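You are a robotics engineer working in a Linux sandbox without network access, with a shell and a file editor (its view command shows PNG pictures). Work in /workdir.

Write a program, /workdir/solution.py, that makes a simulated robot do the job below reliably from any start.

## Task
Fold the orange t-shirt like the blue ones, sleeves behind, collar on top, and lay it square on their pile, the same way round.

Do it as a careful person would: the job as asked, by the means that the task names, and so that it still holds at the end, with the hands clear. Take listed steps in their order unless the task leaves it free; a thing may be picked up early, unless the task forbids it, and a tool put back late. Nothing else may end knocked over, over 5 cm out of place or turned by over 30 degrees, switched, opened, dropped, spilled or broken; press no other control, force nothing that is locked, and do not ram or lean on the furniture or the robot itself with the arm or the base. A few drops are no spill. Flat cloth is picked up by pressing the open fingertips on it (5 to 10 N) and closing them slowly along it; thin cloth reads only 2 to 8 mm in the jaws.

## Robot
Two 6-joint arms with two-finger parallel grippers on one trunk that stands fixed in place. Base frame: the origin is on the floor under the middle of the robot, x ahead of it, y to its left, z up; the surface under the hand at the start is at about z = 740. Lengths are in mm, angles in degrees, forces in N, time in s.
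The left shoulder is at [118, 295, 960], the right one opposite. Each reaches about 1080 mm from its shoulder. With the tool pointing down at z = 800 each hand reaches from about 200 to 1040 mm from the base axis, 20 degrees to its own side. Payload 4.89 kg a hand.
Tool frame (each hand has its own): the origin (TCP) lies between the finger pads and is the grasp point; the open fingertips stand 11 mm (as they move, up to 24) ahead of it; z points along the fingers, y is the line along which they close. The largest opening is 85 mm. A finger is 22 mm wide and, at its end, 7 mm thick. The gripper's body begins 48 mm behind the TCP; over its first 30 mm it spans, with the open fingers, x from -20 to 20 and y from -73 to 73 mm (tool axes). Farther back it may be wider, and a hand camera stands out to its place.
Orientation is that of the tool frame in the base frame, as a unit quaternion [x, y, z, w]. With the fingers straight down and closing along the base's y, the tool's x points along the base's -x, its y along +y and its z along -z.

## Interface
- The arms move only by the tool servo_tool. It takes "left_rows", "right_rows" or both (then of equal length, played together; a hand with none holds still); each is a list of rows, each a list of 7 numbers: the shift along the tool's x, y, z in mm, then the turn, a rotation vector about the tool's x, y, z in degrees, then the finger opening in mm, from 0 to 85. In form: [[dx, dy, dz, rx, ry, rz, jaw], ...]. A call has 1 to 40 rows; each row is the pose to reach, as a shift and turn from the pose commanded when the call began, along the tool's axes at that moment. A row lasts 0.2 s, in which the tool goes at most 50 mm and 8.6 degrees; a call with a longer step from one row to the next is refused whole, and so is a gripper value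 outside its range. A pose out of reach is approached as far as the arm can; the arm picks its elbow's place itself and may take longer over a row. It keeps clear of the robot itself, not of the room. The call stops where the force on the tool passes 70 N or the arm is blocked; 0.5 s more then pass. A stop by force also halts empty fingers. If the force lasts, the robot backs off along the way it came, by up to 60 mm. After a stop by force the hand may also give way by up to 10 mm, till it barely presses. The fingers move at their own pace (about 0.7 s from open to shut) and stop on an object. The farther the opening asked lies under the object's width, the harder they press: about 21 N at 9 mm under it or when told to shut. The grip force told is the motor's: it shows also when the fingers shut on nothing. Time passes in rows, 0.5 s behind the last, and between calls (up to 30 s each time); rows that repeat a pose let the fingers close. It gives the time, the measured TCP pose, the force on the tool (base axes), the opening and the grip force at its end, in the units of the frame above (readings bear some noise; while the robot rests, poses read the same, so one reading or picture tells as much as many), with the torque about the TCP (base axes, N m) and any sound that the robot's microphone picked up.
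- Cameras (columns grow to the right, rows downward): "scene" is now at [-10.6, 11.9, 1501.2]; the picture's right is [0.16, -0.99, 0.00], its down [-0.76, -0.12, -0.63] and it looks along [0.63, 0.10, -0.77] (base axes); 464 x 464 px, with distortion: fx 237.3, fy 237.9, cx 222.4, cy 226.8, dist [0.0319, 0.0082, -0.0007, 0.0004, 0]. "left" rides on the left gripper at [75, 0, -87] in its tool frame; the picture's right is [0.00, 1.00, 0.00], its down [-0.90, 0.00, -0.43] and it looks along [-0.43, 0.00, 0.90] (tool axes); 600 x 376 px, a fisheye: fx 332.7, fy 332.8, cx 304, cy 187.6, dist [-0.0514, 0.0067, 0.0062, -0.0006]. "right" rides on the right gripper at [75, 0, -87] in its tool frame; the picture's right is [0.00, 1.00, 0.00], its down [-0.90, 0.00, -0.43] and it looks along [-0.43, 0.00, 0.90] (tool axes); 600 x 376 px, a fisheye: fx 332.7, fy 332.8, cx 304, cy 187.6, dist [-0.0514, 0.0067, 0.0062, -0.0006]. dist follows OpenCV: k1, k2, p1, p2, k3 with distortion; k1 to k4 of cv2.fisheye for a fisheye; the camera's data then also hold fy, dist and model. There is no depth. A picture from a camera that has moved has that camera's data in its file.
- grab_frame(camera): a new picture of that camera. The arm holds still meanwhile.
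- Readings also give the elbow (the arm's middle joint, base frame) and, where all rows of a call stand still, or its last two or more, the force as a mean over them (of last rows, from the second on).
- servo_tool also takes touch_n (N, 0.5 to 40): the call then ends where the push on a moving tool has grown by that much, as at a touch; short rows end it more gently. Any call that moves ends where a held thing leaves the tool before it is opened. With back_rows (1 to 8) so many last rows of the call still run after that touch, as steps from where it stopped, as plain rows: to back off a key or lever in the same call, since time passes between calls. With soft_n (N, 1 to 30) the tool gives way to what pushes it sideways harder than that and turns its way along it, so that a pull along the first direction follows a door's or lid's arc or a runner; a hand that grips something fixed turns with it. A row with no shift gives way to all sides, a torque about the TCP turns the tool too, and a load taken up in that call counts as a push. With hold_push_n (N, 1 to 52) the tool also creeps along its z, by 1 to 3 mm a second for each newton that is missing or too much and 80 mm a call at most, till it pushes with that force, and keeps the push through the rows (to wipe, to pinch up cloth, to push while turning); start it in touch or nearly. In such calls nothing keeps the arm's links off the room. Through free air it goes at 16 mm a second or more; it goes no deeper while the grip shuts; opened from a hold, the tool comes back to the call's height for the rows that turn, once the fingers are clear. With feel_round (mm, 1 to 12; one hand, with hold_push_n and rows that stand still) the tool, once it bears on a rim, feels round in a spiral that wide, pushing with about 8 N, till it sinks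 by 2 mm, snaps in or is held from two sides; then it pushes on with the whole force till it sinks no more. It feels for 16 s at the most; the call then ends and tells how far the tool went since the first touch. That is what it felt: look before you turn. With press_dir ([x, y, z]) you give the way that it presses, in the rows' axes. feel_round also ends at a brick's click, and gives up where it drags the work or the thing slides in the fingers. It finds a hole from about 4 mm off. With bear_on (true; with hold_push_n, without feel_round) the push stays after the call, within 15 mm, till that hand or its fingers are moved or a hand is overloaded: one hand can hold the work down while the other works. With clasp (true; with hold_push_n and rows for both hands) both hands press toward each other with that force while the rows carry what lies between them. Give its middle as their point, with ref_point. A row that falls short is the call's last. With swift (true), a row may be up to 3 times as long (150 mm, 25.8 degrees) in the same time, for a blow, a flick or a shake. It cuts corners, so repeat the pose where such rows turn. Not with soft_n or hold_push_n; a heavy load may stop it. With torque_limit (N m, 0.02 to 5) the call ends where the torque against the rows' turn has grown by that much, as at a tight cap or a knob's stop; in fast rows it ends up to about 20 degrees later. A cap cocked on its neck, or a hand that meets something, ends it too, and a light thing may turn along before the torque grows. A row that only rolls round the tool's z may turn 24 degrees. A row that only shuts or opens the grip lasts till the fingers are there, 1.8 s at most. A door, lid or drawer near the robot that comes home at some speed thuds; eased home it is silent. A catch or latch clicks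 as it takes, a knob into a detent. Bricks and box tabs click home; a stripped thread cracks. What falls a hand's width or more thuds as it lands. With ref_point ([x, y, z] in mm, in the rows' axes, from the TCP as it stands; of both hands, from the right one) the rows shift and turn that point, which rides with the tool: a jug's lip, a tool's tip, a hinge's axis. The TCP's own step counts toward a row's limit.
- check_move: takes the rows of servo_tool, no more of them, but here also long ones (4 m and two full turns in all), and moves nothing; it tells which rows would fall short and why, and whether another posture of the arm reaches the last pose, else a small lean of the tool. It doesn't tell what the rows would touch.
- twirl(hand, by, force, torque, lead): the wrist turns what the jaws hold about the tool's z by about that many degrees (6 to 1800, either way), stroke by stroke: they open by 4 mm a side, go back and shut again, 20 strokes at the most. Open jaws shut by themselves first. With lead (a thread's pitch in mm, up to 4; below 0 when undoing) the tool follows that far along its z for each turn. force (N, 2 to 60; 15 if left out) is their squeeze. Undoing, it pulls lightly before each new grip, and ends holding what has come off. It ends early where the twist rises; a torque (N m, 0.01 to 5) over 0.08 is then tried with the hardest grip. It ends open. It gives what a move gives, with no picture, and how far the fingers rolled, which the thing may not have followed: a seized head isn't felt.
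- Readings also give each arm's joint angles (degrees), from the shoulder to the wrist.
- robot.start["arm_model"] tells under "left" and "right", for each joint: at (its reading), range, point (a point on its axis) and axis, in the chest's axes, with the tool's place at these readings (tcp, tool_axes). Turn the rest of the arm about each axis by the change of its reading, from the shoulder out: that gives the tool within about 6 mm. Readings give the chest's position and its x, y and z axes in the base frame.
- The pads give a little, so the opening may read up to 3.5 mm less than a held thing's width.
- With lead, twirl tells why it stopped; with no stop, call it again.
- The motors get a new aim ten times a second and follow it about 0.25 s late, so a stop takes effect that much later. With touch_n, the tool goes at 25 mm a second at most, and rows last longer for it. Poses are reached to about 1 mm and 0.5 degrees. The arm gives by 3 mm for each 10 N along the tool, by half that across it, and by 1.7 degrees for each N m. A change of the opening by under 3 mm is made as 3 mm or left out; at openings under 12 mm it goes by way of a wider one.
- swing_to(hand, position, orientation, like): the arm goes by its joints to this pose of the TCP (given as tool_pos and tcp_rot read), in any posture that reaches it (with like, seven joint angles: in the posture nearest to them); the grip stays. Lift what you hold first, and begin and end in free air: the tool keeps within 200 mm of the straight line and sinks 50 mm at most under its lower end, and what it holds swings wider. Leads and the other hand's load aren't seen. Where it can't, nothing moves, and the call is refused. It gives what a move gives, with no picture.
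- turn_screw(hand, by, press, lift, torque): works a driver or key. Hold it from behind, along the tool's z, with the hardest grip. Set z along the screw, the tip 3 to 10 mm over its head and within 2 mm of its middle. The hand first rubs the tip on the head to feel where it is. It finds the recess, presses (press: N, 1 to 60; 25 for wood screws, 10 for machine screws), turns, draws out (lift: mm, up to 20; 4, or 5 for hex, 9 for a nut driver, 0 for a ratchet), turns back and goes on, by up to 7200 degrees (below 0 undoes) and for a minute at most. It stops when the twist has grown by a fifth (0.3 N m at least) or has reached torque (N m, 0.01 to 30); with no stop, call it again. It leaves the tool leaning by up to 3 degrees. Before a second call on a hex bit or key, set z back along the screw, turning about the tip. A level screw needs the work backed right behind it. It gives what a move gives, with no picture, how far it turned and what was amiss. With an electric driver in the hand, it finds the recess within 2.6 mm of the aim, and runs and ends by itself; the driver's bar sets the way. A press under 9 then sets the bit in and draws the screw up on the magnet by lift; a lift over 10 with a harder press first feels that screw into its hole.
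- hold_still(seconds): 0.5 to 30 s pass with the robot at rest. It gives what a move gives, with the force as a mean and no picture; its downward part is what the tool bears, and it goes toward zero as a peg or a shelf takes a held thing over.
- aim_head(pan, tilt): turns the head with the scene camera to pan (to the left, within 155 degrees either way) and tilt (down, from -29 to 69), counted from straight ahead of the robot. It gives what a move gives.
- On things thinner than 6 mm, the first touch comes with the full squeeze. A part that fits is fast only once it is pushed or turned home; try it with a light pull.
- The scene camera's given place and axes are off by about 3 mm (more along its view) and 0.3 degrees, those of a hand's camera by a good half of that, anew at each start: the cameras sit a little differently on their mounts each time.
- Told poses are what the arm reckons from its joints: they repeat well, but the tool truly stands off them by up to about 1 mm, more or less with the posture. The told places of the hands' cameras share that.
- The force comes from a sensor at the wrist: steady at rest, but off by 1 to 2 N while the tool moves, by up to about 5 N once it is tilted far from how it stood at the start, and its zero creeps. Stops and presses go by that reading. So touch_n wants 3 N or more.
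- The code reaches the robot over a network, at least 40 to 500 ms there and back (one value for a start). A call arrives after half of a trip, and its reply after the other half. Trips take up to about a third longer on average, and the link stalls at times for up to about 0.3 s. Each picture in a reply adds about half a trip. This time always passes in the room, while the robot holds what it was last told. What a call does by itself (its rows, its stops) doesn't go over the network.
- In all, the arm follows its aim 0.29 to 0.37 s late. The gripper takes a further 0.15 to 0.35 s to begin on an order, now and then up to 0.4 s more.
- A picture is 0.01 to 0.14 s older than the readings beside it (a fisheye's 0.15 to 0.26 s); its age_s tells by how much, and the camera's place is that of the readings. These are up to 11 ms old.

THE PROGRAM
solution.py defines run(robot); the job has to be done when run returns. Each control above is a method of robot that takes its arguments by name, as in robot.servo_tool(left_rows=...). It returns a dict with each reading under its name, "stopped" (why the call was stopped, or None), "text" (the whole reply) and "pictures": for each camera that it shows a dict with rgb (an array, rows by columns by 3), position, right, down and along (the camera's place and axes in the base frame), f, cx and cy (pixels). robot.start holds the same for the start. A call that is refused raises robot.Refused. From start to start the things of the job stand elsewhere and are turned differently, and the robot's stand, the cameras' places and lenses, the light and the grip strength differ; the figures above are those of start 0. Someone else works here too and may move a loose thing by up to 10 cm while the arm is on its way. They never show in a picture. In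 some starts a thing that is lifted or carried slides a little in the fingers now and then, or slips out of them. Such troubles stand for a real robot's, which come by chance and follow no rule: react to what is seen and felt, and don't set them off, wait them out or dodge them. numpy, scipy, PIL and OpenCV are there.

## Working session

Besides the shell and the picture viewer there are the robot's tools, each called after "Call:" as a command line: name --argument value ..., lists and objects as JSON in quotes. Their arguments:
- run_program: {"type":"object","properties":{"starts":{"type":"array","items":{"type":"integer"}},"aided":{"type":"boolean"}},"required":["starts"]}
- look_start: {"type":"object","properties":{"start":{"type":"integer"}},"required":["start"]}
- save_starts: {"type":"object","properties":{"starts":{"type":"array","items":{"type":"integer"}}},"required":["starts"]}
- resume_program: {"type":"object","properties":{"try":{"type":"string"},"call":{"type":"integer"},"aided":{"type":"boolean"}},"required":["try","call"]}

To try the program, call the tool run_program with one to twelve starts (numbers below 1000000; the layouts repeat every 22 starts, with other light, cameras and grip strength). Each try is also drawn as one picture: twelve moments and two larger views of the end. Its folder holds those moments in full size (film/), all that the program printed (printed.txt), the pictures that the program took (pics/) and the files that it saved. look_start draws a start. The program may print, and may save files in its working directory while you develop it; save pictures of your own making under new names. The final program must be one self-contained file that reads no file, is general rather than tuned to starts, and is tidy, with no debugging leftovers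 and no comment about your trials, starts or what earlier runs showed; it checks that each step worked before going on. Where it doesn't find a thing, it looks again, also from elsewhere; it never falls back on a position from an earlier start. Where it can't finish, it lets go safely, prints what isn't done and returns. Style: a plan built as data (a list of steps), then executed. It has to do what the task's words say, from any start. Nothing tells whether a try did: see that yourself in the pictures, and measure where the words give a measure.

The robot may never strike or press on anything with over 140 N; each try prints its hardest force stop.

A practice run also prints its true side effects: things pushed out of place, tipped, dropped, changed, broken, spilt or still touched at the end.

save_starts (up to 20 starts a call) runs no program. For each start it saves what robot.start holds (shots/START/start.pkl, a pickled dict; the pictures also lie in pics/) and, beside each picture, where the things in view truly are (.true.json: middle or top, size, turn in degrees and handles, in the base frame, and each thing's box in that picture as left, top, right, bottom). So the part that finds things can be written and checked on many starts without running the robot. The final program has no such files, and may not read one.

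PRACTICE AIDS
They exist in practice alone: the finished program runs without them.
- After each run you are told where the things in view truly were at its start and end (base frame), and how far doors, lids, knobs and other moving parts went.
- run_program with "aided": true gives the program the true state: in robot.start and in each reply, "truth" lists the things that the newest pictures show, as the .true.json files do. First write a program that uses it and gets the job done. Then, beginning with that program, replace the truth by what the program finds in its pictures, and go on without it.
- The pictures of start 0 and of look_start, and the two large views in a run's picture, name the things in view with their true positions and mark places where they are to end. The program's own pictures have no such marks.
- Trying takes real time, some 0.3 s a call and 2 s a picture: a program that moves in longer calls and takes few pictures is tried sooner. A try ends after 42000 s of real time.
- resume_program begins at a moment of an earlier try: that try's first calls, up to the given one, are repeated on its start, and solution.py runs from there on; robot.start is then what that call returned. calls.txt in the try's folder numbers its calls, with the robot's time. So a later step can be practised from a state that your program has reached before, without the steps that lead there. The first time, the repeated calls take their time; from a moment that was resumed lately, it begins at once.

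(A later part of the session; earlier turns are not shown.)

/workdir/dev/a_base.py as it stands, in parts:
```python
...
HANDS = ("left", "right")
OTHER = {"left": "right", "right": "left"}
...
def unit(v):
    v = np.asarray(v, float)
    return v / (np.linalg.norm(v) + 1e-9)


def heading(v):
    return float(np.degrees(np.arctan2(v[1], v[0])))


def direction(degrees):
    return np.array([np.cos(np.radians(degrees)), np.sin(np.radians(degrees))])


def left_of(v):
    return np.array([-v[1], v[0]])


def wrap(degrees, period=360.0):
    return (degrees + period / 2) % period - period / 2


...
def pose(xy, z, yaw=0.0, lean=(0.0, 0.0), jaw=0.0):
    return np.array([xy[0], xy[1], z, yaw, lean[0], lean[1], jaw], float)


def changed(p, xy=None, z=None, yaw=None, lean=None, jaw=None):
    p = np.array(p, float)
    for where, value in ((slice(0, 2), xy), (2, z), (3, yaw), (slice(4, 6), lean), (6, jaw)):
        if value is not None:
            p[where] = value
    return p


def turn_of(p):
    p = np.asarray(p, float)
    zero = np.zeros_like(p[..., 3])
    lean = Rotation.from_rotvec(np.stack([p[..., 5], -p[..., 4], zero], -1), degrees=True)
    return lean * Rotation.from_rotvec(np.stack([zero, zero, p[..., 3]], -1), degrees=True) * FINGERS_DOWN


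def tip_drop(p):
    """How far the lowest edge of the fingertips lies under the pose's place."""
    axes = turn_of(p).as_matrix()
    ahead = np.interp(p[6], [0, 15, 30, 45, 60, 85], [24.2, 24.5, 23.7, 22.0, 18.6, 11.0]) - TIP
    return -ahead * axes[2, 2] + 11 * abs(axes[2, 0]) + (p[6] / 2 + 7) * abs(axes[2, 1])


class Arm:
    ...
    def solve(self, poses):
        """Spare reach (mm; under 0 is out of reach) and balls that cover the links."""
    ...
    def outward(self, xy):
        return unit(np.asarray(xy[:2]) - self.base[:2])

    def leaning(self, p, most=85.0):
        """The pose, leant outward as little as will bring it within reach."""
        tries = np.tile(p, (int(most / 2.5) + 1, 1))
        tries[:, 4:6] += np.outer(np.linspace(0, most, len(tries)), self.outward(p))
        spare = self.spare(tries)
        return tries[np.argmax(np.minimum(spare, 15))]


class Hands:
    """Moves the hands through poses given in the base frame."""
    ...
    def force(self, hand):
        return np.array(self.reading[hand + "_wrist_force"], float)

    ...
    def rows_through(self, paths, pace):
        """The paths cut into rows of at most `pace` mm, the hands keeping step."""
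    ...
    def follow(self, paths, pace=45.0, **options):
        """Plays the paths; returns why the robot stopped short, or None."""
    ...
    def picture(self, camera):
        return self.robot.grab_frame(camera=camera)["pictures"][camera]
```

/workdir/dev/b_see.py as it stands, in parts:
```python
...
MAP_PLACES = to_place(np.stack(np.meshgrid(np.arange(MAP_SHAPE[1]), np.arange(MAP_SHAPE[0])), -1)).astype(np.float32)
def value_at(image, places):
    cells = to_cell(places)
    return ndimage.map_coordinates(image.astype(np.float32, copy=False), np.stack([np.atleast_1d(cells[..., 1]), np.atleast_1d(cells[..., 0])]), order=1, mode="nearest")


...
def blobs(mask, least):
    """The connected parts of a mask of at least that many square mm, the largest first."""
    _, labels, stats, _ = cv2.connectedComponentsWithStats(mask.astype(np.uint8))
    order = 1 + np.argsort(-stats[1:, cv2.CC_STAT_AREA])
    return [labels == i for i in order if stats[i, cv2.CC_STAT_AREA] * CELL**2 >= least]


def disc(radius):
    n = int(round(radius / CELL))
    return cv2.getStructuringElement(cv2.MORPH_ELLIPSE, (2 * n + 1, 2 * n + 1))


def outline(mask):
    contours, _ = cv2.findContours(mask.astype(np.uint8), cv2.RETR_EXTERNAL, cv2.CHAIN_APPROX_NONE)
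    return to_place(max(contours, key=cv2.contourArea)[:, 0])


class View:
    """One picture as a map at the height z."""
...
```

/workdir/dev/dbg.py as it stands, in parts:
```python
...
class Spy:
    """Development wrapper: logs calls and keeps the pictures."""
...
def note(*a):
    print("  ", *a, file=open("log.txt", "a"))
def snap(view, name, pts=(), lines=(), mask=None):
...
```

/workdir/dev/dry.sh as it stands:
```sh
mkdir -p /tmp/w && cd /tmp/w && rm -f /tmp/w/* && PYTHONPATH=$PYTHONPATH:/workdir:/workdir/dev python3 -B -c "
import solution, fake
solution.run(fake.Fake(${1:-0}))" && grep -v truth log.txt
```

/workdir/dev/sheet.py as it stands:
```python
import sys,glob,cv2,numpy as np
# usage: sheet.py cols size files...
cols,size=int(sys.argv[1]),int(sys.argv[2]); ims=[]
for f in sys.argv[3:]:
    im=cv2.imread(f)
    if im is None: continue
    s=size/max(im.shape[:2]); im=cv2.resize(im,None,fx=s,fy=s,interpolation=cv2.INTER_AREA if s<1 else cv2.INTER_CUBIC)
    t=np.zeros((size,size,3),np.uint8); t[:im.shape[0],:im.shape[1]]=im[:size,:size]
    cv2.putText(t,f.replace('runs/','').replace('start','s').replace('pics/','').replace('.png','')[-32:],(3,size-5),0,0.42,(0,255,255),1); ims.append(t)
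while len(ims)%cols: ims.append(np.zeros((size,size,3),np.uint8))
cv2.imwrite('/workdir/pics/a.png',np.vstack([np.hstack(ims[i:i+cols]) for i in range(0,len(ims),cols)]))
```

```bash
cd /workdir; cat runs/006_start0/log.txt; for i in 7 15 16; do grep -E 'n=' runs/006_start$i/log.txt | tail -1; done; python3 dev/sheet.py 5 370 $(for i in 0 7 15 16; do ls runs/006_start$i/s0*.png; ls runs/006_start$i/pics/*scene.png | sed -n '2p;3p;5p'; done)
```

```text
#1 2s t=2.6 n=5 l[444,126,1174] F[-0.1,0.3,-0.1] w85.1 r[330,-420,1224] F[-0.1,-0.2,-0.1] w85.1 
#2 pic left
     truth [[492, 127, 742], [569, 96, 745], [582, 40, 741], [497, 199, 741]] [675.0, 127.0, 749.0] 0.18 828.0
#3 20s t=6.2 n=7 l[481,193,764] F[-0.7,-0.1,6.4] w45.5 
#4 57s t=9.2 n=2 l[482,192,766] F[-1.6,-2.3,11.6] w6.5 
#5 101s t=12.5 n=13 l[602,33,1480] F[0.5,0.8,-0.9] w5.9 
#6 pic scene
     truth [[689, 63, 1190], [576, -12, 1010], [617, 14, 1032], [626, 20, 1467]] [710.0, 37.0, 1251.0] 0.11 1490.0
#7 159s t=17.0 n=17 l[614,653,862] F[-0.2,-0.5,-0.4] w5.9 
#8 180s t=18.8 n=5 r[482,124,1203] F[-0.1,-0.4,0.0] w85.1 
#9 pic right
     truth [[669, 457, 742], [574, 250, 742], [610, 264, 741], [628, 647, 836]] [677.0, 464.0, 745.0] 0.31 868.0
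#10 pic scene
     truth [[669, 457, 742], [574, 250, 742], [610, 264, 741], [628, 647, 836]] [677.0, 464.0, 745.0] 0.31 868.0
#11 219s t=21.8 n=8 r[590,260,765] F[-0.6,-1.2,6.0] w45.2 
#12 262s t=24.5 n=2 r[591,260,768] F[-0.3,-2.1,11.3] w4.3 
#13 302s t=27.3 n=10 l[614,523,1243] F[0.4,-1.4,-0.7] w5.9 r[613,44,1243] F[-0.3,2.3,-1.3] w3.6 
#14 pic scene
     truth [[596, 287, 1030], [614, 30, 1220], [626, 198, 905], [615, 507, 1217]] [634.0, 457.0, 987.0] 0.13 1249.0
#15 321s t=28.6 n=1 l[613,554,1244] F[0.0,-4.8,-1.1] w5.9 r[613,44,1243] F[-0.1,4.1,-0.3] w3.6 
#16 pic scene
     truth [[596, 302, 1049], [614, 32, 1220], [632, 213, 922], [614, 538, 1217]] [626.0, 472.0, 993.0] 0.13 1250.0
#15 390s t=32.1 n=1 l[570,499,1244] F[-0.2,-7.5,-0.5] w5.3 r[568,-8,1245] F[0.4,6.5,-0.9] w4.6 
#15 418s t=34.8 n=1 l[596,386,1244] F[0.1,-4.4,-0.3] w6.1 r[596,-123,1244] F[0.1,4.1,-1.1] w3.2 
#15 411s t=32.1 n=1 l[654,465,1244] F[0.2,-3.7,-0.6] w3.8 r[654,-44,1244] F[-0.3,4.0,-0.3] w3.1 
```

View /workdir/pics/a.png

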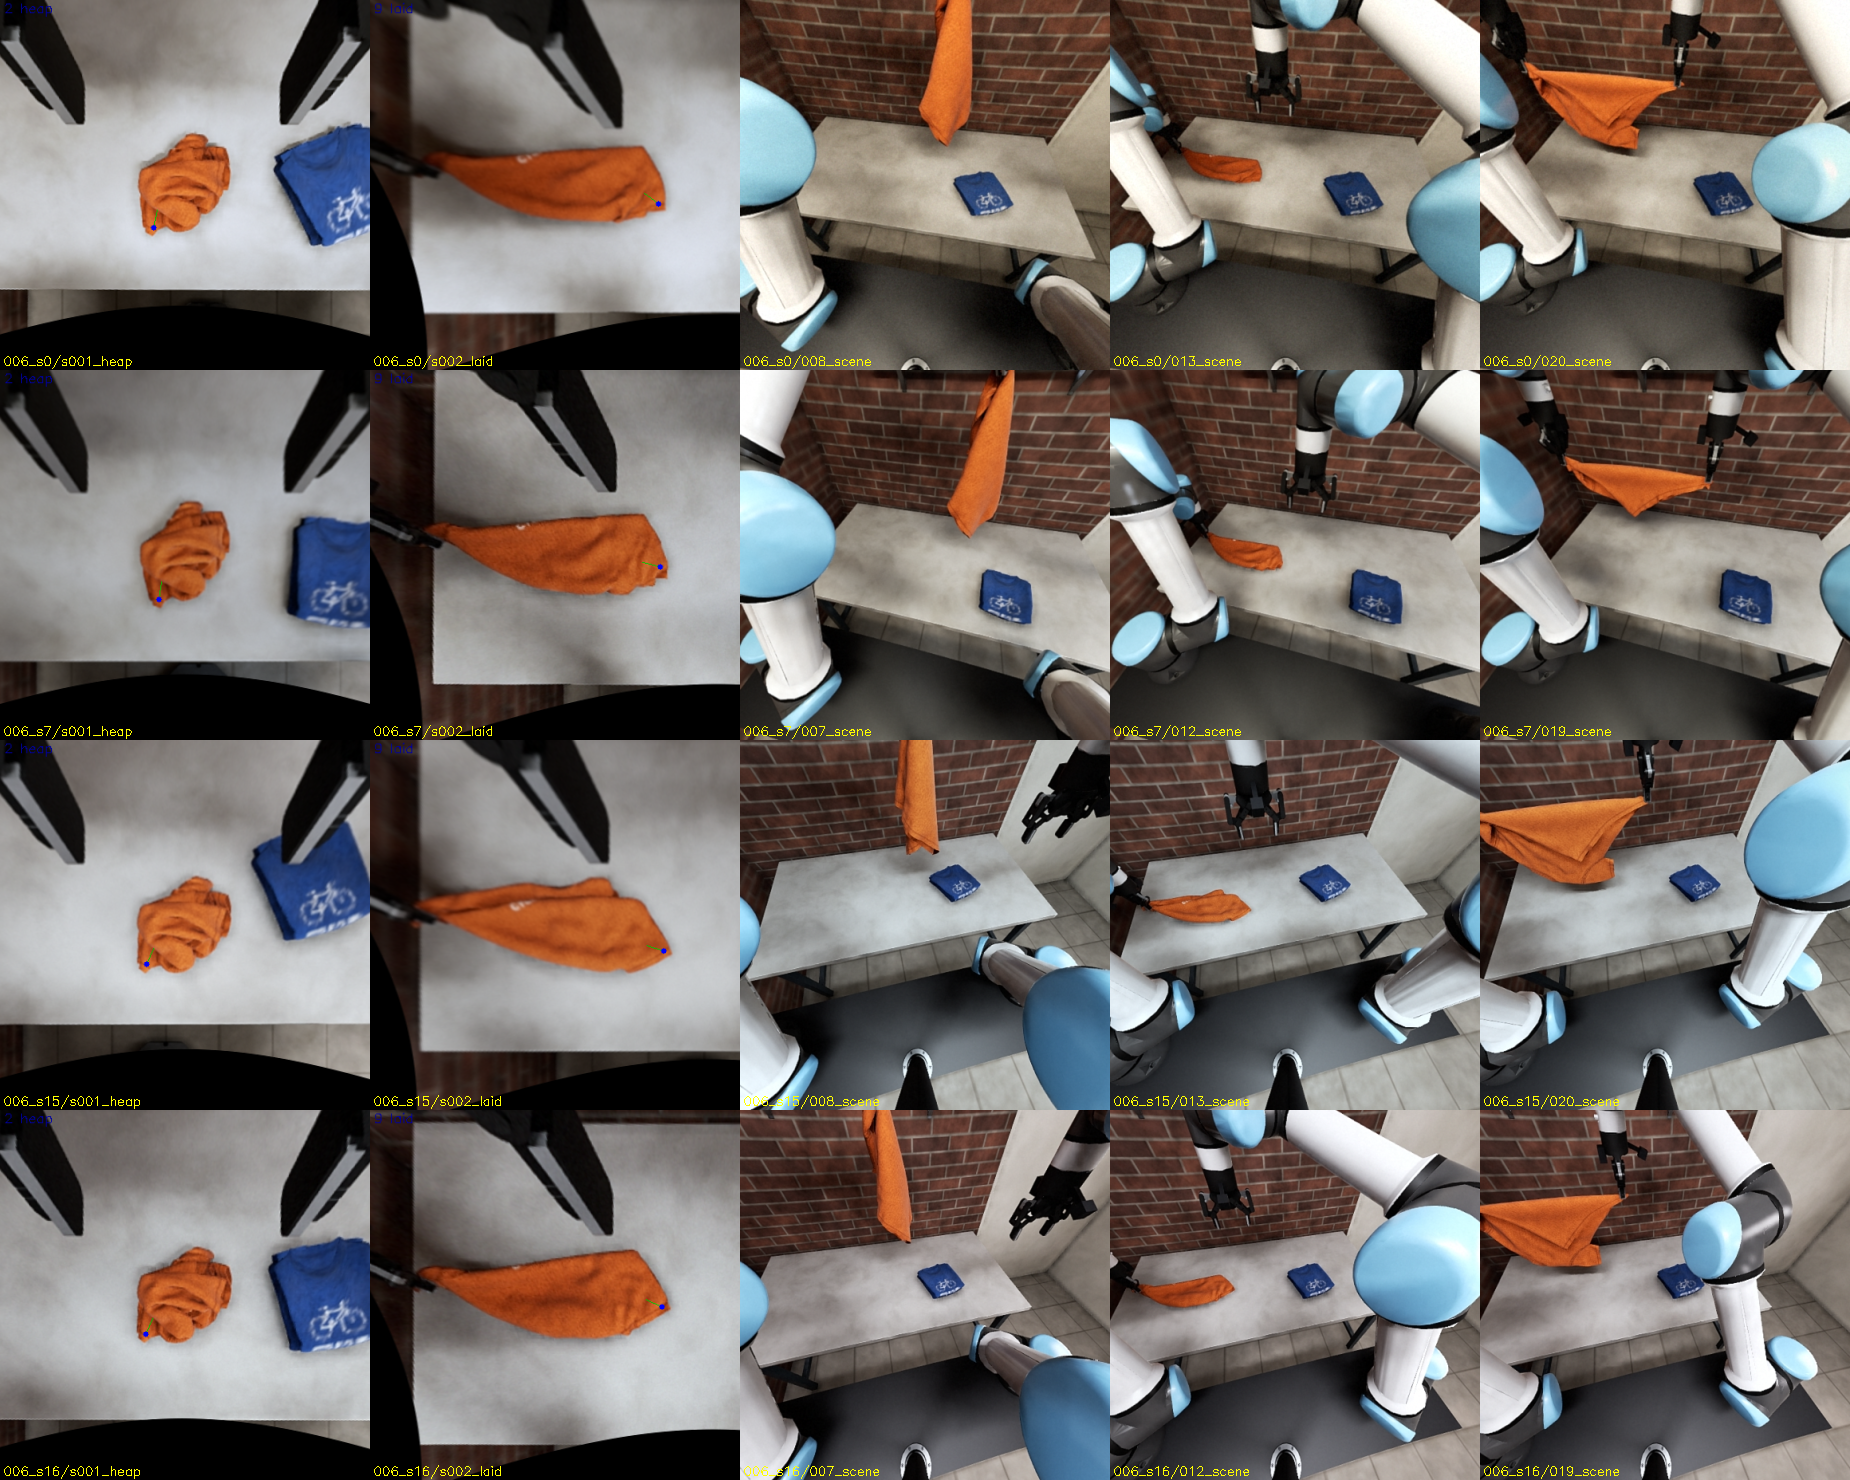

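```bash
cd /workdir/dev
cat > e4.py <<'EOF'
import itertools
def margin(H, paths):
    rows = H.rows_through(paths, 80.0)
    n = len(next(iter(rows.values())))
    sol = {h: H.arm[h].solve(rows[h] if h in rows else np.tile(H.at[h], (n, 1))) for h in HANDS}
    (s1, c1, r1), (s2, c2, r2) = sol["left"], sol["right"]
    gap = (np.linalg.norm(c1[:, :, None] - c2[:, None], axis=3) - r1[:, None] - r2).min()
    return min(s1.min(), s2.min(), gap - 10)

def run(robot):
    robot = Spy(robot); H = Hands(robot); Z = 740.0
    heap, pile = np.array(TRUTH["shirt"]["centre"]), np.array(TRUTH["pile"]["centre"])
    variant = "A" if round(heap[0]) in (573, 614, 634, 556) else "B"
    note(variant)
    c = np.array([heap[0] + 70, pile[1] + 470])
    zone = (abs(MAP_PLACES[..., 0] - c[0] - 50) < 360) & (MAP_PLACES[..., 1] < c[1] + 480)
    def fit(h, p): return H.arm[h].leaning(p)
    park = {"left": pose((c[0] - 220, c[1] + 40), 1240, 0, jaw=85), "right": pose((c[0] - 220, min(c[1] - 300, -100)), 1240, 0, jaw=85)}
    def go(paths, pace=45.0):
        m = margin(H, paths)
        if m < 0: note("margin", m)
        return H.follow(paths, pace)
    def see(h, name):
        v = View(H.picture(h), Z + 5); m = ndimage.binary_fill_holes(blobs(v.orange & zone, 500)[0])
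        K = np.array(TRUTH["shirt"]["own_corners"] + [TRUTH["shirt"]["neck"]])[:, :2]
        snap(v, name, K, [], m)
        return m, K
    def tip_at(m, p, depth=15):
        near = MAP_PLACES[m]; near = near[np.linalg.norm(near - p, axis=1) < 45]
        inward = unit(near.mean(0) - p); return p + depth * inward, inward
    rel = {}
    def press(poses):
        go({h: [changed(p, z=Z + 110), changed(p, z=p[2] + 22), p] for h, p in poses.items()}, [110, 60, 12])
        q = {h: changed(p, z=p[2] + np.clip((H.force(h)[2] - 6) / 2.1, -3, 8)) for h, p in poses.items()}
        go({h: [p, changed(p, jaw=0)] for h, p in q.items()})
    def pinch(spots):
        poses = {}
        for h, (p, inward) in spots.items():
            ref = heading(H.arm[h].outward(p)); yaw = ref + wrap(heading(inward) - ref, 180)
            poses[h] = pose(p, Z - 1.5, yaw, jaw=40); rel[h] = yaw - heading(inward)
        press(poses)
    def yaw_for(h, inward):
        return H.at[h][3] + wrap(heading(inward) + rel[h] - H.at[h][3])
    def pair(mid, z, gap, yaws, ang=0):
        u = direction(ang + 90)
        return {h: fit(h, pose(mid + s * u * gap / 2, z, yaws[h] + ang)) for h, s in zip(HANDS, (1, -1))}
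    def seq(*pairs): return {h: [p[h] for p in pairs] for h in HANDS}
    def hang_lay(gap, depth, tail, slant=35, ang=0, sign=1):
        yaws = {"left": yaw_for("left", direction(-90 - sign * slant)), "right": yaw_for("right", direction(90 + sign * slant))}
        d = sign * direction(ang); top = Z + depth + 50
        up = {h: changed(H.at[h], z=H.at[h][2] + 50, xy=H.at[h][:2] + 10 * unit(H.at[OTHER[h]][:2] - H.at[h][:2])) for h in HANDS}
        go(seq(up, pair(tail - 60 * d, top, gap, yaws, ang)), [30, 65])
        for k in range(8):
            t = (H.force("right") - H.force("left"))[:2] @ direction(ang + 90) / 2
            if t > 1.5: break
            gap += 30; go(seq(pair(tail - 60 * d, top, gap, yaws, ang)))
        gap -= min(t * 4, 25); note("gap", gap, t)
        H.picture("scene")
        go(seq(pair(tail + (depth - 30) * d, Z + 40, gap, yaws, ang), pair(tail + (depth + 20) * d, Z + 12, gap, yaws, ang)), [55, 30])
    def release(hands, jaw=40):
        paths = {}
        for h in hands:
            p = changed(H.at[h], jaw=jaw); q = p.copy(); q[:3] -= 70 * turn_of(p).apply([0, 0, 1])
            paths[h] = [p, q, changed(q, z=q[2] + 120), park[h]]
        go(paths, [40, 40, 120, 120])
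    def best(make):
        opts = []
        for order in (HANDS, HANDS[::-1]):
            for flips in itertools.product((0, 180), repeat=2):
                for apart in (0, 10, 20):
                    paths = {h: make(i, h, flips[i], apart) for i, h in enumerate(order)}
                    opts.append((min(margin(H, {h: [changed(p[0], z=Z + 110)] + p for h, p in paths.items()}), 40) - apart * 0.7 - sum(flips) / 100, paths))
        s, paths = max(opts, key=lambda o: o[0]); note("best", s)
        return paths
    def fold(points, on_line, d, land, bite=24, jaw=34, lean=35):
        def make(i, h, flip, apart):
            p = points[i] + (bite - jaw / 2) * d; r = (on_line - points[i]) @ d
            ref = heading(H.arm[h].outward(p)); yaw = ref + wrap(wrap(heading(d) + 90 - ref, 180) + flip)
            side = left_of(d) * np.sign(left_of(d) @ (points[1 - i] - points[i])) * apart
            a = pose(p, Z, yaw, side, jaw); a[2] += tip_drop(a) - 1
            end = points[i] + (2 * r - bite) * d
            path = [a]
            for t in np.linspace(0, np.pi, 9)[1:]:
                s = (1 - np.cos(t)) / 2
                path.append(pose(p + (end - p) * s, Z + land * t / np.pi + max(0.8 * (r - bite), 25) * np.sin(t), yaw, side - d * lean * t / np.pi))
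            return path
        paths = best(make)
        press({h: p[0] for h, p in paths.items()})
        go({h: p[1:] for h, p in paths.items()})
        H.picture("left"); H.picture("right")
        release(HANDS, 24)
    go({"left": [pose(heap[:2] - [130, 0], 1150, jaw=85)], "right": [pose((330, -420), 1200, 0, jaw=85)]}, 110)
    m, K = see("left", "heap")
    o = outline(m); fill = cv2.filter2D(m.astype("f4"), -1, disc(40) / disc(40).sum())
    pinch({"left": tip_at(m, o[np.argmin(value_at(fill, o))])})
    a = H.at["left"]
    go({"left": [changed(a, z=Z + 70), fit("left", pose(c + [0, -230], Z + 400, a[3])), fit("left", pose(c + [0, -300], Z + 620, -30)), fit("left", pose(c + [0, 0], Z + 330, -30)), pose(c + [0, 300], Z + 100, -30)]}, [35, 70, 70, 60, 60])
    go({"right": [fit("right", pose(c + [-130, -200], 1150, jaw=85))]}, 120)
    m, K = see("right", "one"); o = outline(m)
    pinch({"right": tip_at(m, o[np.argmin(o[:, 1])], 12)})
    hang_lay(490, 320, c - [170, 0])
    if variant == "A":
        release(["left"]); m, K = see("left", "diag")
        pinch({"left": tip_at(m, K[2])})
        hang_lay(320, 470, c - [240, 0], 45)
        release(HANDS); m, K = see("left", "side")
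        for i, j in ((0, 3), (1, 2)):
            if i == 0:
                hem = (K[0] + K[1]) / 2; axis = unit(K[4] - hem)
            d = left_of(axis) * np.sign(left_of(axis) @ (hem - K[i]))
            fold([K[i] + 22 * axis, K[j] - 3 * axis], hem - 104 * d, d, 16)
            m, K = see("left", "fold")
        q = MAP_PLACES[m] - hem; u, w = q @ axis, q @ d
        top = [hem + d * s + axis * u[abs(w - s) < 10].max() for s in (-75, 75)]
        fold(top, hem + axis * (u.max() + u.min()) / 2, -axis, 24, 30, 40)
        m, K = see("left", "half")
    else:
        release(["right"]); m, K = see("right", "diag")
        pinch({"right": tip_at(m, K[2])})
        hang_lay(450, 400, c - [200, 0])
        release(HANDS); m, K = see("left", "sleeves")
        k = sorted(K[:2], key=lambda p: -p[1])
        pinch({"left": tip_at(m, k[0]), "right": tip_at(m, k[1])})
        hang_lay(280, 470, c - [230, 0], 45)
        release(HANDS); m, K = see("left", "hem")
        hem = (K[0] + K[1]) / 2; axis = unit(K[4] - hem); d = left_of(axis) * np.sign(left_of(axis)[1])
        q = MAP_PLACES[m] - hem; u, w = q @ axis, q @ d
        top = [hem + d * s + axis * (u[abs(w - s) < 10].max() - 12) for s in (130, -130)]
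        pinch({"left": (top[0], -d), "right": (top[1], d)})
        hang_lay(250, 450, c - [220, 0], 0)
        release(HANDS); m, K = see("left", "shoulders")
EOF
cat a_base.py b_see.py dbg.py e4.py > ../solution.py; sed -i 's/u\[abs(w - s) < 10\]/u[abs(w - s) < 10 + abs(w - s).min()]/' ../solution.py; bash dry.sh 0 | grep -v pic | cut -c1-110 | tail -32;  bash dry.sh 7 | grep -E 'margin|best|Error'
```

```text
#29 1s t=41.7 n=1 l[343,475,1284] F[0.0,0.0,0.0] w3 r[343,35,1284] F[0.0,0.0,0.0] w3 
#30 1s t=42.6 n=1 l[343,490,1284] F[0.0,0.0,0.0] w3 r[343,20,1284] F[0.0,0.0,0.0] w3 
#31 1s t=43.5 n=1 l[343,505,1284] F[0.0,0.0,0.0] w3 r[343,5,1284] F[0.0,0.0,0.0] w3 
#32 1s t=44.4 n=1 l[343,520,1284] F[0.0,0.0,0.0] w3 r[343,-10,1284] F[0.0,0.0,0.0] w3 
#33 1s t=45.3 n=1 l[343,535,1284] F[0.0,0.0,0.0] w3 r[343,-25,1284] F[0.0,0.0,0.0] w3 
   gap 560.0 0.0
#35 1s t=49.0 n=15 l[893,535,776] F[0.0,0.0,0.0] w3 r[891,-26,776] F[0.0,0.0,0.0] w3 
   margin -9.100661260566426
#36 1s t=51.9 n=11 l[423,295,1264] F[0.0,0.0,0.0] w85.0 r[423,-100,1264] F[0.0,0.0,0.0] w85.0 
   best -41.335698312312886
   margin -25.53569831231289
#38 1s t=55.0 n=12 l[523,123,765] F[0.0,0.0,0.0] w34.0 r[487,191,765] F[0.0,0.0,0.0] w34.0 
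   margin -5.061620469095601
#39 1s t=56.1 n=2 l[523,123,762] F[0.0,0.0,0.0] w3 r[487,191,762] F[0.0,0.0,0.0] w3 
   margin -21.489794997280423
#40 1s t=58.4 n=8 l[502,309,774] F[0.0,0.0,0.0] w3 r[482,235,774] F[0.0,0.0,0.0] w3 
   margin -6.068211173513582
#43 1s t=61.7 n=13 l[423,295,1264] F[0.0,0.0,0.0] w85.0 r[423,-100,1264] F[0.0,0.0,0.0] w85.0 
   best -40.97689038720537
   margin -8.529015354759999
#45 1s t=64.8 n=12 l[598,106,765] F[0.0,0.0,0.0] w34.0 r[570,46,765] F[0.0,0.0,0.0] w34.0 
   margin -8.529015354759999
#46 1s t=65.9 n=2 l[598,106,762] F[0.0,0.0,0.0] w3 r[570,46,762] F[0.0,0.0,0.0] w3 
   margin -25.176890387205376
#47 1s t=68.2 n=8 l[618,-79,774] F[0.0,0.0,0.0] w3 r[578,-26,774] F[0.0,0.0,0.0] w3 
   margin -25.176890387205376
#50 1s t=71.5 n=13 l[423,295,1264] F[0.0,0.0,0.0] w85.0 r[423,-100,1264] F[0.0,0.0,0.0] w85.0 
   best 40.0
#52 1s t=74.0 n=9 l[641,199,762] F[0.0,0.0,0.0] w40.0 r[671,51,762] F[0.0,0.0,0.0] w40.0 
#53 1s t=75.1 n=2 l[641,199,759] F[0.0,0.0,0.0] w3 r[671,51,759] F[0.0,0.0,0.0] w3 
#54 1s t=77.4 n=8 l[532,187,784] F[0.0,0.0,0.0] w3 r[534,36,784] F[0.0,0.0,0.0] w3 
#57 1s t=79.9 n=9 l[423,295,1264] F[0.0,0.0,0.0] w85.0 r[423,-100,1264] F[0.0,0.0,0.0] w85.0 
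   margin -7.64933374648848
   margin -17.527978593018645
   margin -26.868130096677874
   margin -3.2859742855028173
   margin -14.987943453439527
   margin -25.98871144225953
   margin -36.30149305100517
   margin -47.28687109221399
   margin -47.28687109221399
   margin -60.5769127398947
   margin -10.292400850403709
   margin -26.62955343631907
   margin -42.129555756888664
   margin -2.626349990915884
```

Call:
run_program --starts '[0,22,16,38,19,15,7,29,1,12,21,11]' --aided true

```text
start 0: the program ran to its end; ended at 89 s after 45 calls; force stops 0; side effects: none; picture: runs/007_start0/film.png
truly, at the start (base frame, mm): orange t-shirt middle [573.0, 126.0, 770.0], its own corners (two of the hem, then the upper outer ends) [[492.0, 127.0, 742.0], [569.0, 96.0, 745.0], [582.0, 40.0, 741.0], [497.0, 199.0, 741.0]], the middle of its top edge [675.0, 127.0, 749.0], 18% lying open; folded blue t-shirt middle [569.0, -215.0, 771.0], turned -65.0 degrees; folded blue t-shirt middle [577.0, -207.0, 750.0], turned -68.0 degrees
truly, at the end (base frame, mm): orange t-shirt middle [766.0, 219.0, 748.0], its own corners (two of the hem, then the upper outer ends) [[750.0, 197.0, 742.0], [912.0, 46.0, 748.0], [914.0, 419.0, 759.0], [527.0, 194.0, 746.0]], the middle of its top edge [670.0, 407.0, 742.0], 67% lying open

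start 22: the program ran to its end; ended at 81 s after 45 calls; force stops 0; side effects: none; picture: runs/007_start22/film.png
truly, at the start (base frame, mm): orange t-shirt middle [573.0, 126.0, 770.0], its own corners (two of the hem, then the upper outer ends) [[492.0, 127.0, 742.0], [569.0, 95.0, 745.0], [582.0, 40.0, 741.0], [497.0, 199.0, 741.0]], the middle of its top edge [675.0, 126.0, 749.0], 18% lying open; folded blue t-shirt middle [569.0, -215.0, 771.0], turned -65.0 degrees; folded blue t-shirt middle [576.0, -207.0, 750.0], turned -68.0 degrees
truly, at the end (base frame, mm): orange t-shirt middle [733.0, 280.0, 747.0], its own corners (two of the hem, then the upper outer ends) [[708.0, 255.0, 742.0], [978.0, 168.0, 744.0], [911.0, 470.0, 750.0], [457.0, 267.0, 746.0]], the middle of its top edge [663.0, 458.0, 742.0], 70% lying open

start 16: the program ran to its end; ended at 102 s after 50 calls; force stops 1, the hardest at 94 N; side effects: club pile was pushed out of place; club pile was pushed out of place; picture: runs/007_start16/film.png
truly, at the start (base frame, mm): orange t-shirt middle [614.0, 14.0, 770.0], its own corners (two of the hem, then the upper outer ends) [[535.0, 27.0, 742.0], [606.0, -16.0, 745.0], [611.0, -72.0, 741.0], [551.0, 97.0, 741.0]], the middle of its top edge [715.0, -1.0, 749.0], 18% lying open; folded blue t-shirt middle [615.0, -305.0, 771.0], turned -77.0 degrees; folded blue t-shirt middle [625.0, -292.0, 750.0], turned -79.0 degrees
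truly, at the end (base frame, mm): orange t-shirt middle [582.0, -151.0, 764.0], its own corners (two of the hem, then the upper outer ends) [[588.0, -244.0, 742.0], [630.0, 32.0, 746.0], [595.0, 9.0, 744.0], [453.0, -213.0, 748.0]], the middle of its top edge [595.0, -219.0, 741.0], 22% lying open

start 38: the program ran to its end; ended at 88 s after 45 calls; force stops 0; side effects: none; picture: runs/007_start38/film.png
truly, at the start (base frame, mm): orange t-shirt middle [614.0, 14.0, 770.0], its own corners (two of the hem, then the upper outer ends) [[535.0, 27.0, 742.0], [606.0, -15.0, 745.0], [611.0, -72.0, 741.0], [551.0, 98.0, 741.0]], the middle of its top edge [715.0, -1.0, 749.0], 18% lying open; folded blue t-shirt middle [615.0, -304.0, 771.0], turned -77.0 degrees; folded blue t-shirt middle [625.0, -291.0, 750.0], turned -79.0 degrees
truly, at the end (base frame, mm): orange t-shirt middle [773.0, 197.0, 749.0], its own corners (two of the hem, then the upper outer ends) [[787.0, 4.0, 759.0], [969.0, 39.0, 742.0], [952.0, 378.0, 757.0], [660.0, 304.0, 768.0]], the middle of its top edge [695.0, 374.0, 742.0], 58% lying open

start 19: the program ran to its end; ended at 89 s after 45 calls; force stops 0; side effects: none; picture: runs/007_start19/film.png
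truly, at the start (base frame, mm): orange t-shirt middle [634.0, -26.0, 770.0], its own corners (two of the hem, then the upper outer ends) [[562.0, 8.0, 742.0], [618.0, -52.0, 745.0], [607.0, -108.0, 741.0], [596.0, 71.0, 741.0]], the middle of its top edge [727.0, -68.0, 749.0], 18% lying open; folded blue t-shirt middle [630.0, -305.0, 771.0], turned -62.0 degrees; folded blue t-shirt middle [637.0, -296.0, 750.0], turned -65.0 degrees
truly, at the end (base frame, mm): orange t-shirt middle [766.0, 176.0, 751.0], its own corners (two of the hem, then the upper outer ends) [[704.0, 137.0, 744.0], [975.0, 16.0, 746.0], [924.0, 328.0, 763.0], [742.0, 278.0, 768.0]], the middle of its top edge [703.0, 359.0, 742.0], 55% lying open; folded blue t-shirt middle [637.0, -296.0, 750.0], turned -65.0 degrees; folded blue t-shirt middle [630.0, -305.0, 771.0], turned -62.0 degrees

start 15: the program ran to its end; ended at 82 s after 50 calls; force stops 4, the hardest at 172 N; side effects: none; picture: runs/007_start15/film.png
truly, at the start (base frame, mm): orange t-shirt middle [556.0, -95.0, 770.0], its own corners (two of the hem, then the upper outer ends) [[476.0, -83.0, 742.0], [548.0, -125.0, 745.0], [553.0, -181.0, 741.0], [490.0, -13.0, 741.0]], the middle of its top edge [657.0, -108.0, 749.0], 18% lying open; folded blue t-shirt middle [654.0, -383.0, 771.0], turned -68.0 degrees; folded blue t-shirt middle [662.0, -373.0, 750.0], turned -71.0 degrees
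truly, at the end (base frame, mm): orange t-shirt middle [724.0, -144.0, 761.0], its own corners (two of the hem, then the upper outer ends) [[616.0, -228.0, 751.0], [884.0, -220.0, 742.0], [880.0, -188.0, 743.0], [700.0, -54.0, 741.0]], the middle of its top edge [601.0, -219.0, 747.0], 28% lying open; folded blue t-shirt middle [654.0, -383.0, 771.0], turned -68.0 degrees; folded blue t-shirt middle [662.0, -373.0, 750.0], turned -71.0 degrees

start 7: the program ran to its end; ended at 100 s after 43 calls; force stops 0; side effects: none; picture: runs/007_start7/film.png
truly, at the start (base frame, mm): orange t-shirt middle [529.0, 73.0, 770.0], its own corners (two of the hem, then the upper outer ends) [[449.0, 63.0, 742.0], [529.0, 42.0, 745.0], [549.0, -11.0, 741.0], [445.0, 136.0, 741.0]], the middle of its top edge [630.0, 87.0, 749.0], 18% lying open; folded blue t-shirt middle [483.0, -269.0, 771.0], turned -96.0 degrees; folded blue t-shirt middle [492.0, -272.0, 750.0], turned -99.0 degrees
truly, at the end (base frame, mm): orange t-shirt middle [681.0, 204.0, 748.0], its own corners (two of the hem, then the upper outer ends) [[466.0, 381.0, 742.0], [466.0, 82.0, 745.0], [748.0, 0.0, 741.0], [731.0, 387.0, 747.0]], the middle of its top edge [822.0, 185.0, 744.0], 77% lying open

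start 29: the program ran to its end; ended at 95 s after 39 calls; force stops 0; side effects: none; picture: runs/007_start29/film.png
truly, at the start (base frame, mm): orange t-shirt middle [529.0, 73.0, 770.0], its own corners (two of the hem, then the upper outer ends) [[449.0, 63.0, 742.0], [529.0, 42.0, 745.0], [549.0, -11.0, 741.0], [445.0, 136.0, 741.0]], the middle of its top edge [630.0, 87.0, 749.0], 18% lying open; folded blue t-shirt middle [483.0, -269.0, 771.0], turned -96.0 degrees; folded blue t-shirt middle [492.0, -272.0, 750.0], turned -99.0 degrees
truly, at the end (base frame, mm): orange t-shirt middle [685.0, 201.0, 749.0], its own corners (two of the hem, then the upper outer ends) [[497.0, 317.0, 742.0], [464.0, 39.0, 748.0], [725.0, 56.0, 751.0], [759.0, 402.0, 759.0]], the middle of its top edge [830.0, 191.0, 744.0], 72% lying open

start 1: the program ran to its end; ended at 89 s after 40 calls; force stops 0; side effects: none; picture: runs/007_start1/film.png
truly, at the start (base frame, mm): orange t-shirt middle [494.0, -121.0, 770.0], its own corners (two of the hem, then the upper outer ends) [[416.0, -103.0, 742.0], [484.0, -150.0, 745.0], [485.0, -207.0, 741.0], [436.0, -34.0, 741.0]], the middle of its top edge [594.0, -143.0, 749.0], 18% lying open; folded blue t-shirt middle [487.0, -505.0, 771.0], turned -94.0 degrees; folded blue t-shirt middle [496.0, -506.0, 750.0], turned -97.0 degrees
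truly, at the end (base frame, mm): orange t-shirt middle [654.0, -40.0, 746.0], its own corners (two of the hem, then the upper outer ends) [[408.0, 119.0, 747.0], [451.0, -203.0, 749.0], [756.0, -206.0, 747.0], [719.0, 141.0, 741.0]], the middle of its top edge [872.0, -36.0, 759.0], 86% lying open

start 12: the program ran to its end; ended at 96 s after 46 calls; force stops 0; side effects: none; picture: runs/007_start12/film.png
truly, at the start (base frame, mm): orange t-shirt middle [476.0, -96.0, 770.0], its own corners (two of the hem, then the upper outer ends) [[406.0, -55.0, 742.0], [457.0, -121.0, 745.0], [440.0, -175.0, 741.0], [447.0, 5.0, 741.0]], the middle of its top edge [564.0, -147.0, 749.0], 18% lying open; folded blue t-shirt middle [597.0, -414.0, 771.0], turned -98.0 degrees; folded blue t-shirt middle [607.0, -418.0, 750.0], turned -101.0 degrees
truly, at the end (base frame, mm): orange t-shirt middle [714.0, 55.0, 749.0], its own corners (two of the hem, then the upper outer ends) [[801.0, 286.0, 760.0], [623.0, 172.0, 754.0], [715.0, -212.0, 747.0], [526.0, 139.0, 747.0]], the middle of its top edge [646.0, -111.0, 742.0], 53% lying open

start 21: the program ran to its end; ended at 108 s after 41 calls; force stops 0; side effects: none; picture: runs/007_start21/film.png
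truly, at the start (base frame, mm): orange t-shirt middle [606.0, -41.0, 770.0], its own corners (two of the hem, then the upper outer ends) [[535.0, -4.0, 742.0], [589.0, -67.0, 745.0], [576.0, -122.0, 741.0], [572.0, 58.0, 741.0]], the middle of its top edge [698.0, -87.0, 749.0], 18% lying open; folded blue t-shirt middle [617.0, -291.0, 771.0], turned -104.0 degrees; folded blue t-shirt middle [627.0, -293.0, 750.0], turned -107.0 degrees
truly, at the end (base frame, mm): orange t-shirt middle [806.0, 182.0, 748.0], its own corners (two of the hem, then the upper outer ends) [[647.0, 360.0, 742.0], [577.0, 92.0, 744.0], [819.0, 33.0, 762.0], [928.0, 383.0, 756.0]], the middle of its top edge [861.0, 124.0, 751.0], 67% lying open

start 11: the program ran to its end; ended at 101 s after 43 calls; force stops 0; side effects: none; picture: runs/007_start11/film.png
truly, at the start (base frame, mm): orange t-shirt middle [466.0, 145.0, 770.0], its own corners (two of the hem, then the upper outer ends) [[387.0, 155.0, 742.0], [459.0, 115.0, 745.0], [465.0, 58.0, 741.0], [400.0, 226.0, 741.0]], the middle of its top edge [568.0, 133.0, 749.0], 17% lying open; folded blue t-shirt middle [471.0, -278.0, 771.0], turned -101.0 degrees; folded blue t-shirt middle [481.0, -281.0, 750.0], turned -104.0 degrees
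truly, at the end (base frame, mm): orange t-shirt middle [666.0, 185.0, 745.0], its own corners (two of the hem, then the upper outer ends) [[482.0, 392.0, 742.0], [396.0, 96.0, 752.0], [714.0, -99.0, 750.0], [768.0, 390.0, 765.0]], the middle of its top edge [733.0, 123.0, 746.0], 78% lying open
```

```bash
cd /workdir; for d in runs/007*; do echo $d $(head -1 $d/log.txt) $(grep -E 'n=' $d/log.txt | tail -1 | cut -c1-22); done
```

```text
runs/007_start0 A #44 1347s t=88.5 n=9 l
runs/007_start1 B #39 1508s t=89.1 n=9 l
runs/007_start11 B #42 1619s t=100.5 n=9
runs/007_start12 B #45 1646s t=96.2 n=9 l
runs/007_start15 A #49 1391s t=81.3 n=10
runs/007_start16 A #49 1698s t=101.6 n=9
runs/007_start19 A #44 1414s t=88.7 n=10
runs/007_start21 B #40 1769s t=107.3 n=9
runs/007_start22 A #44 1070s t=81.0 n=9 l
runs/007_start29 B #38 1545s t=95.2 n=9 l
runs/007_start38 A #44 1300s t=87.4 n=9 l
runs/007_start7 B #42 1511s t=100.0 n=9
```

```bash
cd /workdir
grep -E 'stopped|margin|gap' runs/007_start15/log.txt runs/007_start16/log.txt | cut -c10-250 | head -24; python3 dev/sheet.py 6 300 $(for i in 0 22 38 19 16 15; do ls runs/007_start$i/s0*.png | tail -6; done)
```

```text
start15/log.txt:   gap 470.2 4.95
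start15/log.txt:   margin -69.93452991050398
start15/log.txt:   margin -67.83519497288623
start15/log.txt:   margin -33.310831741437326
start15/log.txt:#17 687s t=33.1 n=13 l[704,-70,951] F[0.2,-0.1,0.0] w47.5 r[796,-149,777] F[-0.6,0.3,-0.7] w4.0 stopped in row 1 (left hand): the arm was blocked (arm near the other arm); the commanded pose is now the meas left hand out of r
start15/log.txt:   gap 559.8 0.05
start15/log.txt:   margin -80.14368729098976
start15/log.txt:   margin -73.93664154431714
start15/log.txt:#38 1250s t=66.7 n=6 l[739,-122,847] F[0.8,0.8,-0.2] w32.0 r[664,-204,838] F[1.9,-0.1,1.0] w28.8 stopped in row 1 (left hand): the arm was blocked (hand on the other arm); the commanded pose is now the measu left hand out of 
start15/log.txt:   margin -74.27564963999488
start15/log.txt:   margin -26.97523727207722
start15/log.txt:#42 1373s t=75.0 n=12 l[739,-137,981] F[0.3,0.4,-1.8] w23.0 r[703,-208,943] F[2.7,1.4,2.0] w24.1 stopped in row 5 (right hand): the force on the tool passed its limit at 172 N (the readings are from after th right hand out of
start15/log.txt:   margin -21.164608831545472
start15/log.txt:#44 1385s t=76.4 n=9 l[729,-135,966] F[0.4,-0.1,0.4] w33.1 r[714,-216,932] F[0.8,-0.8,0.7] w33.8 stopped in row 3 (right hand): the force on the tool passed its limit at 76 N (the readings are from after the
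start15/log.txt:#45 1386s t=77.6 n=12 l[724,-137,936] F[1.1,-0.1,0.4] w35.3 r[717,-217,906] F[0.6,0.8,0.7] w29.5 stopped in row 3 (left hand): the force on the tool passed its limit at 90 N (the readings are from after the 
start15/log.txt:   margin -123.68379167434352
start15/log.txt:#46 1387s t=78.8 n=24 l[720,-140,916] F[0.9,0.2,1.0] w21.2 r[720,-217,888] F[0.5,0.6,0.5] w20.5 stopped in row 3 (left hand): the force on the tool passed its limit at 83 N (the readings are from after the 
start15/log.txt:   margin -35.29248682138348
start16/log.txt:   gap 472.0 4.5
start16/log.txt:   margin -67.29974925212773
start16/log.txt:   margin -65.14472417286873
start16/log.txt:   margin -15.718293846090532
start16/log.txt:   gap 560.6 -0.15000000000000002
start16/log.txt:   margin -14.956300176212643
```

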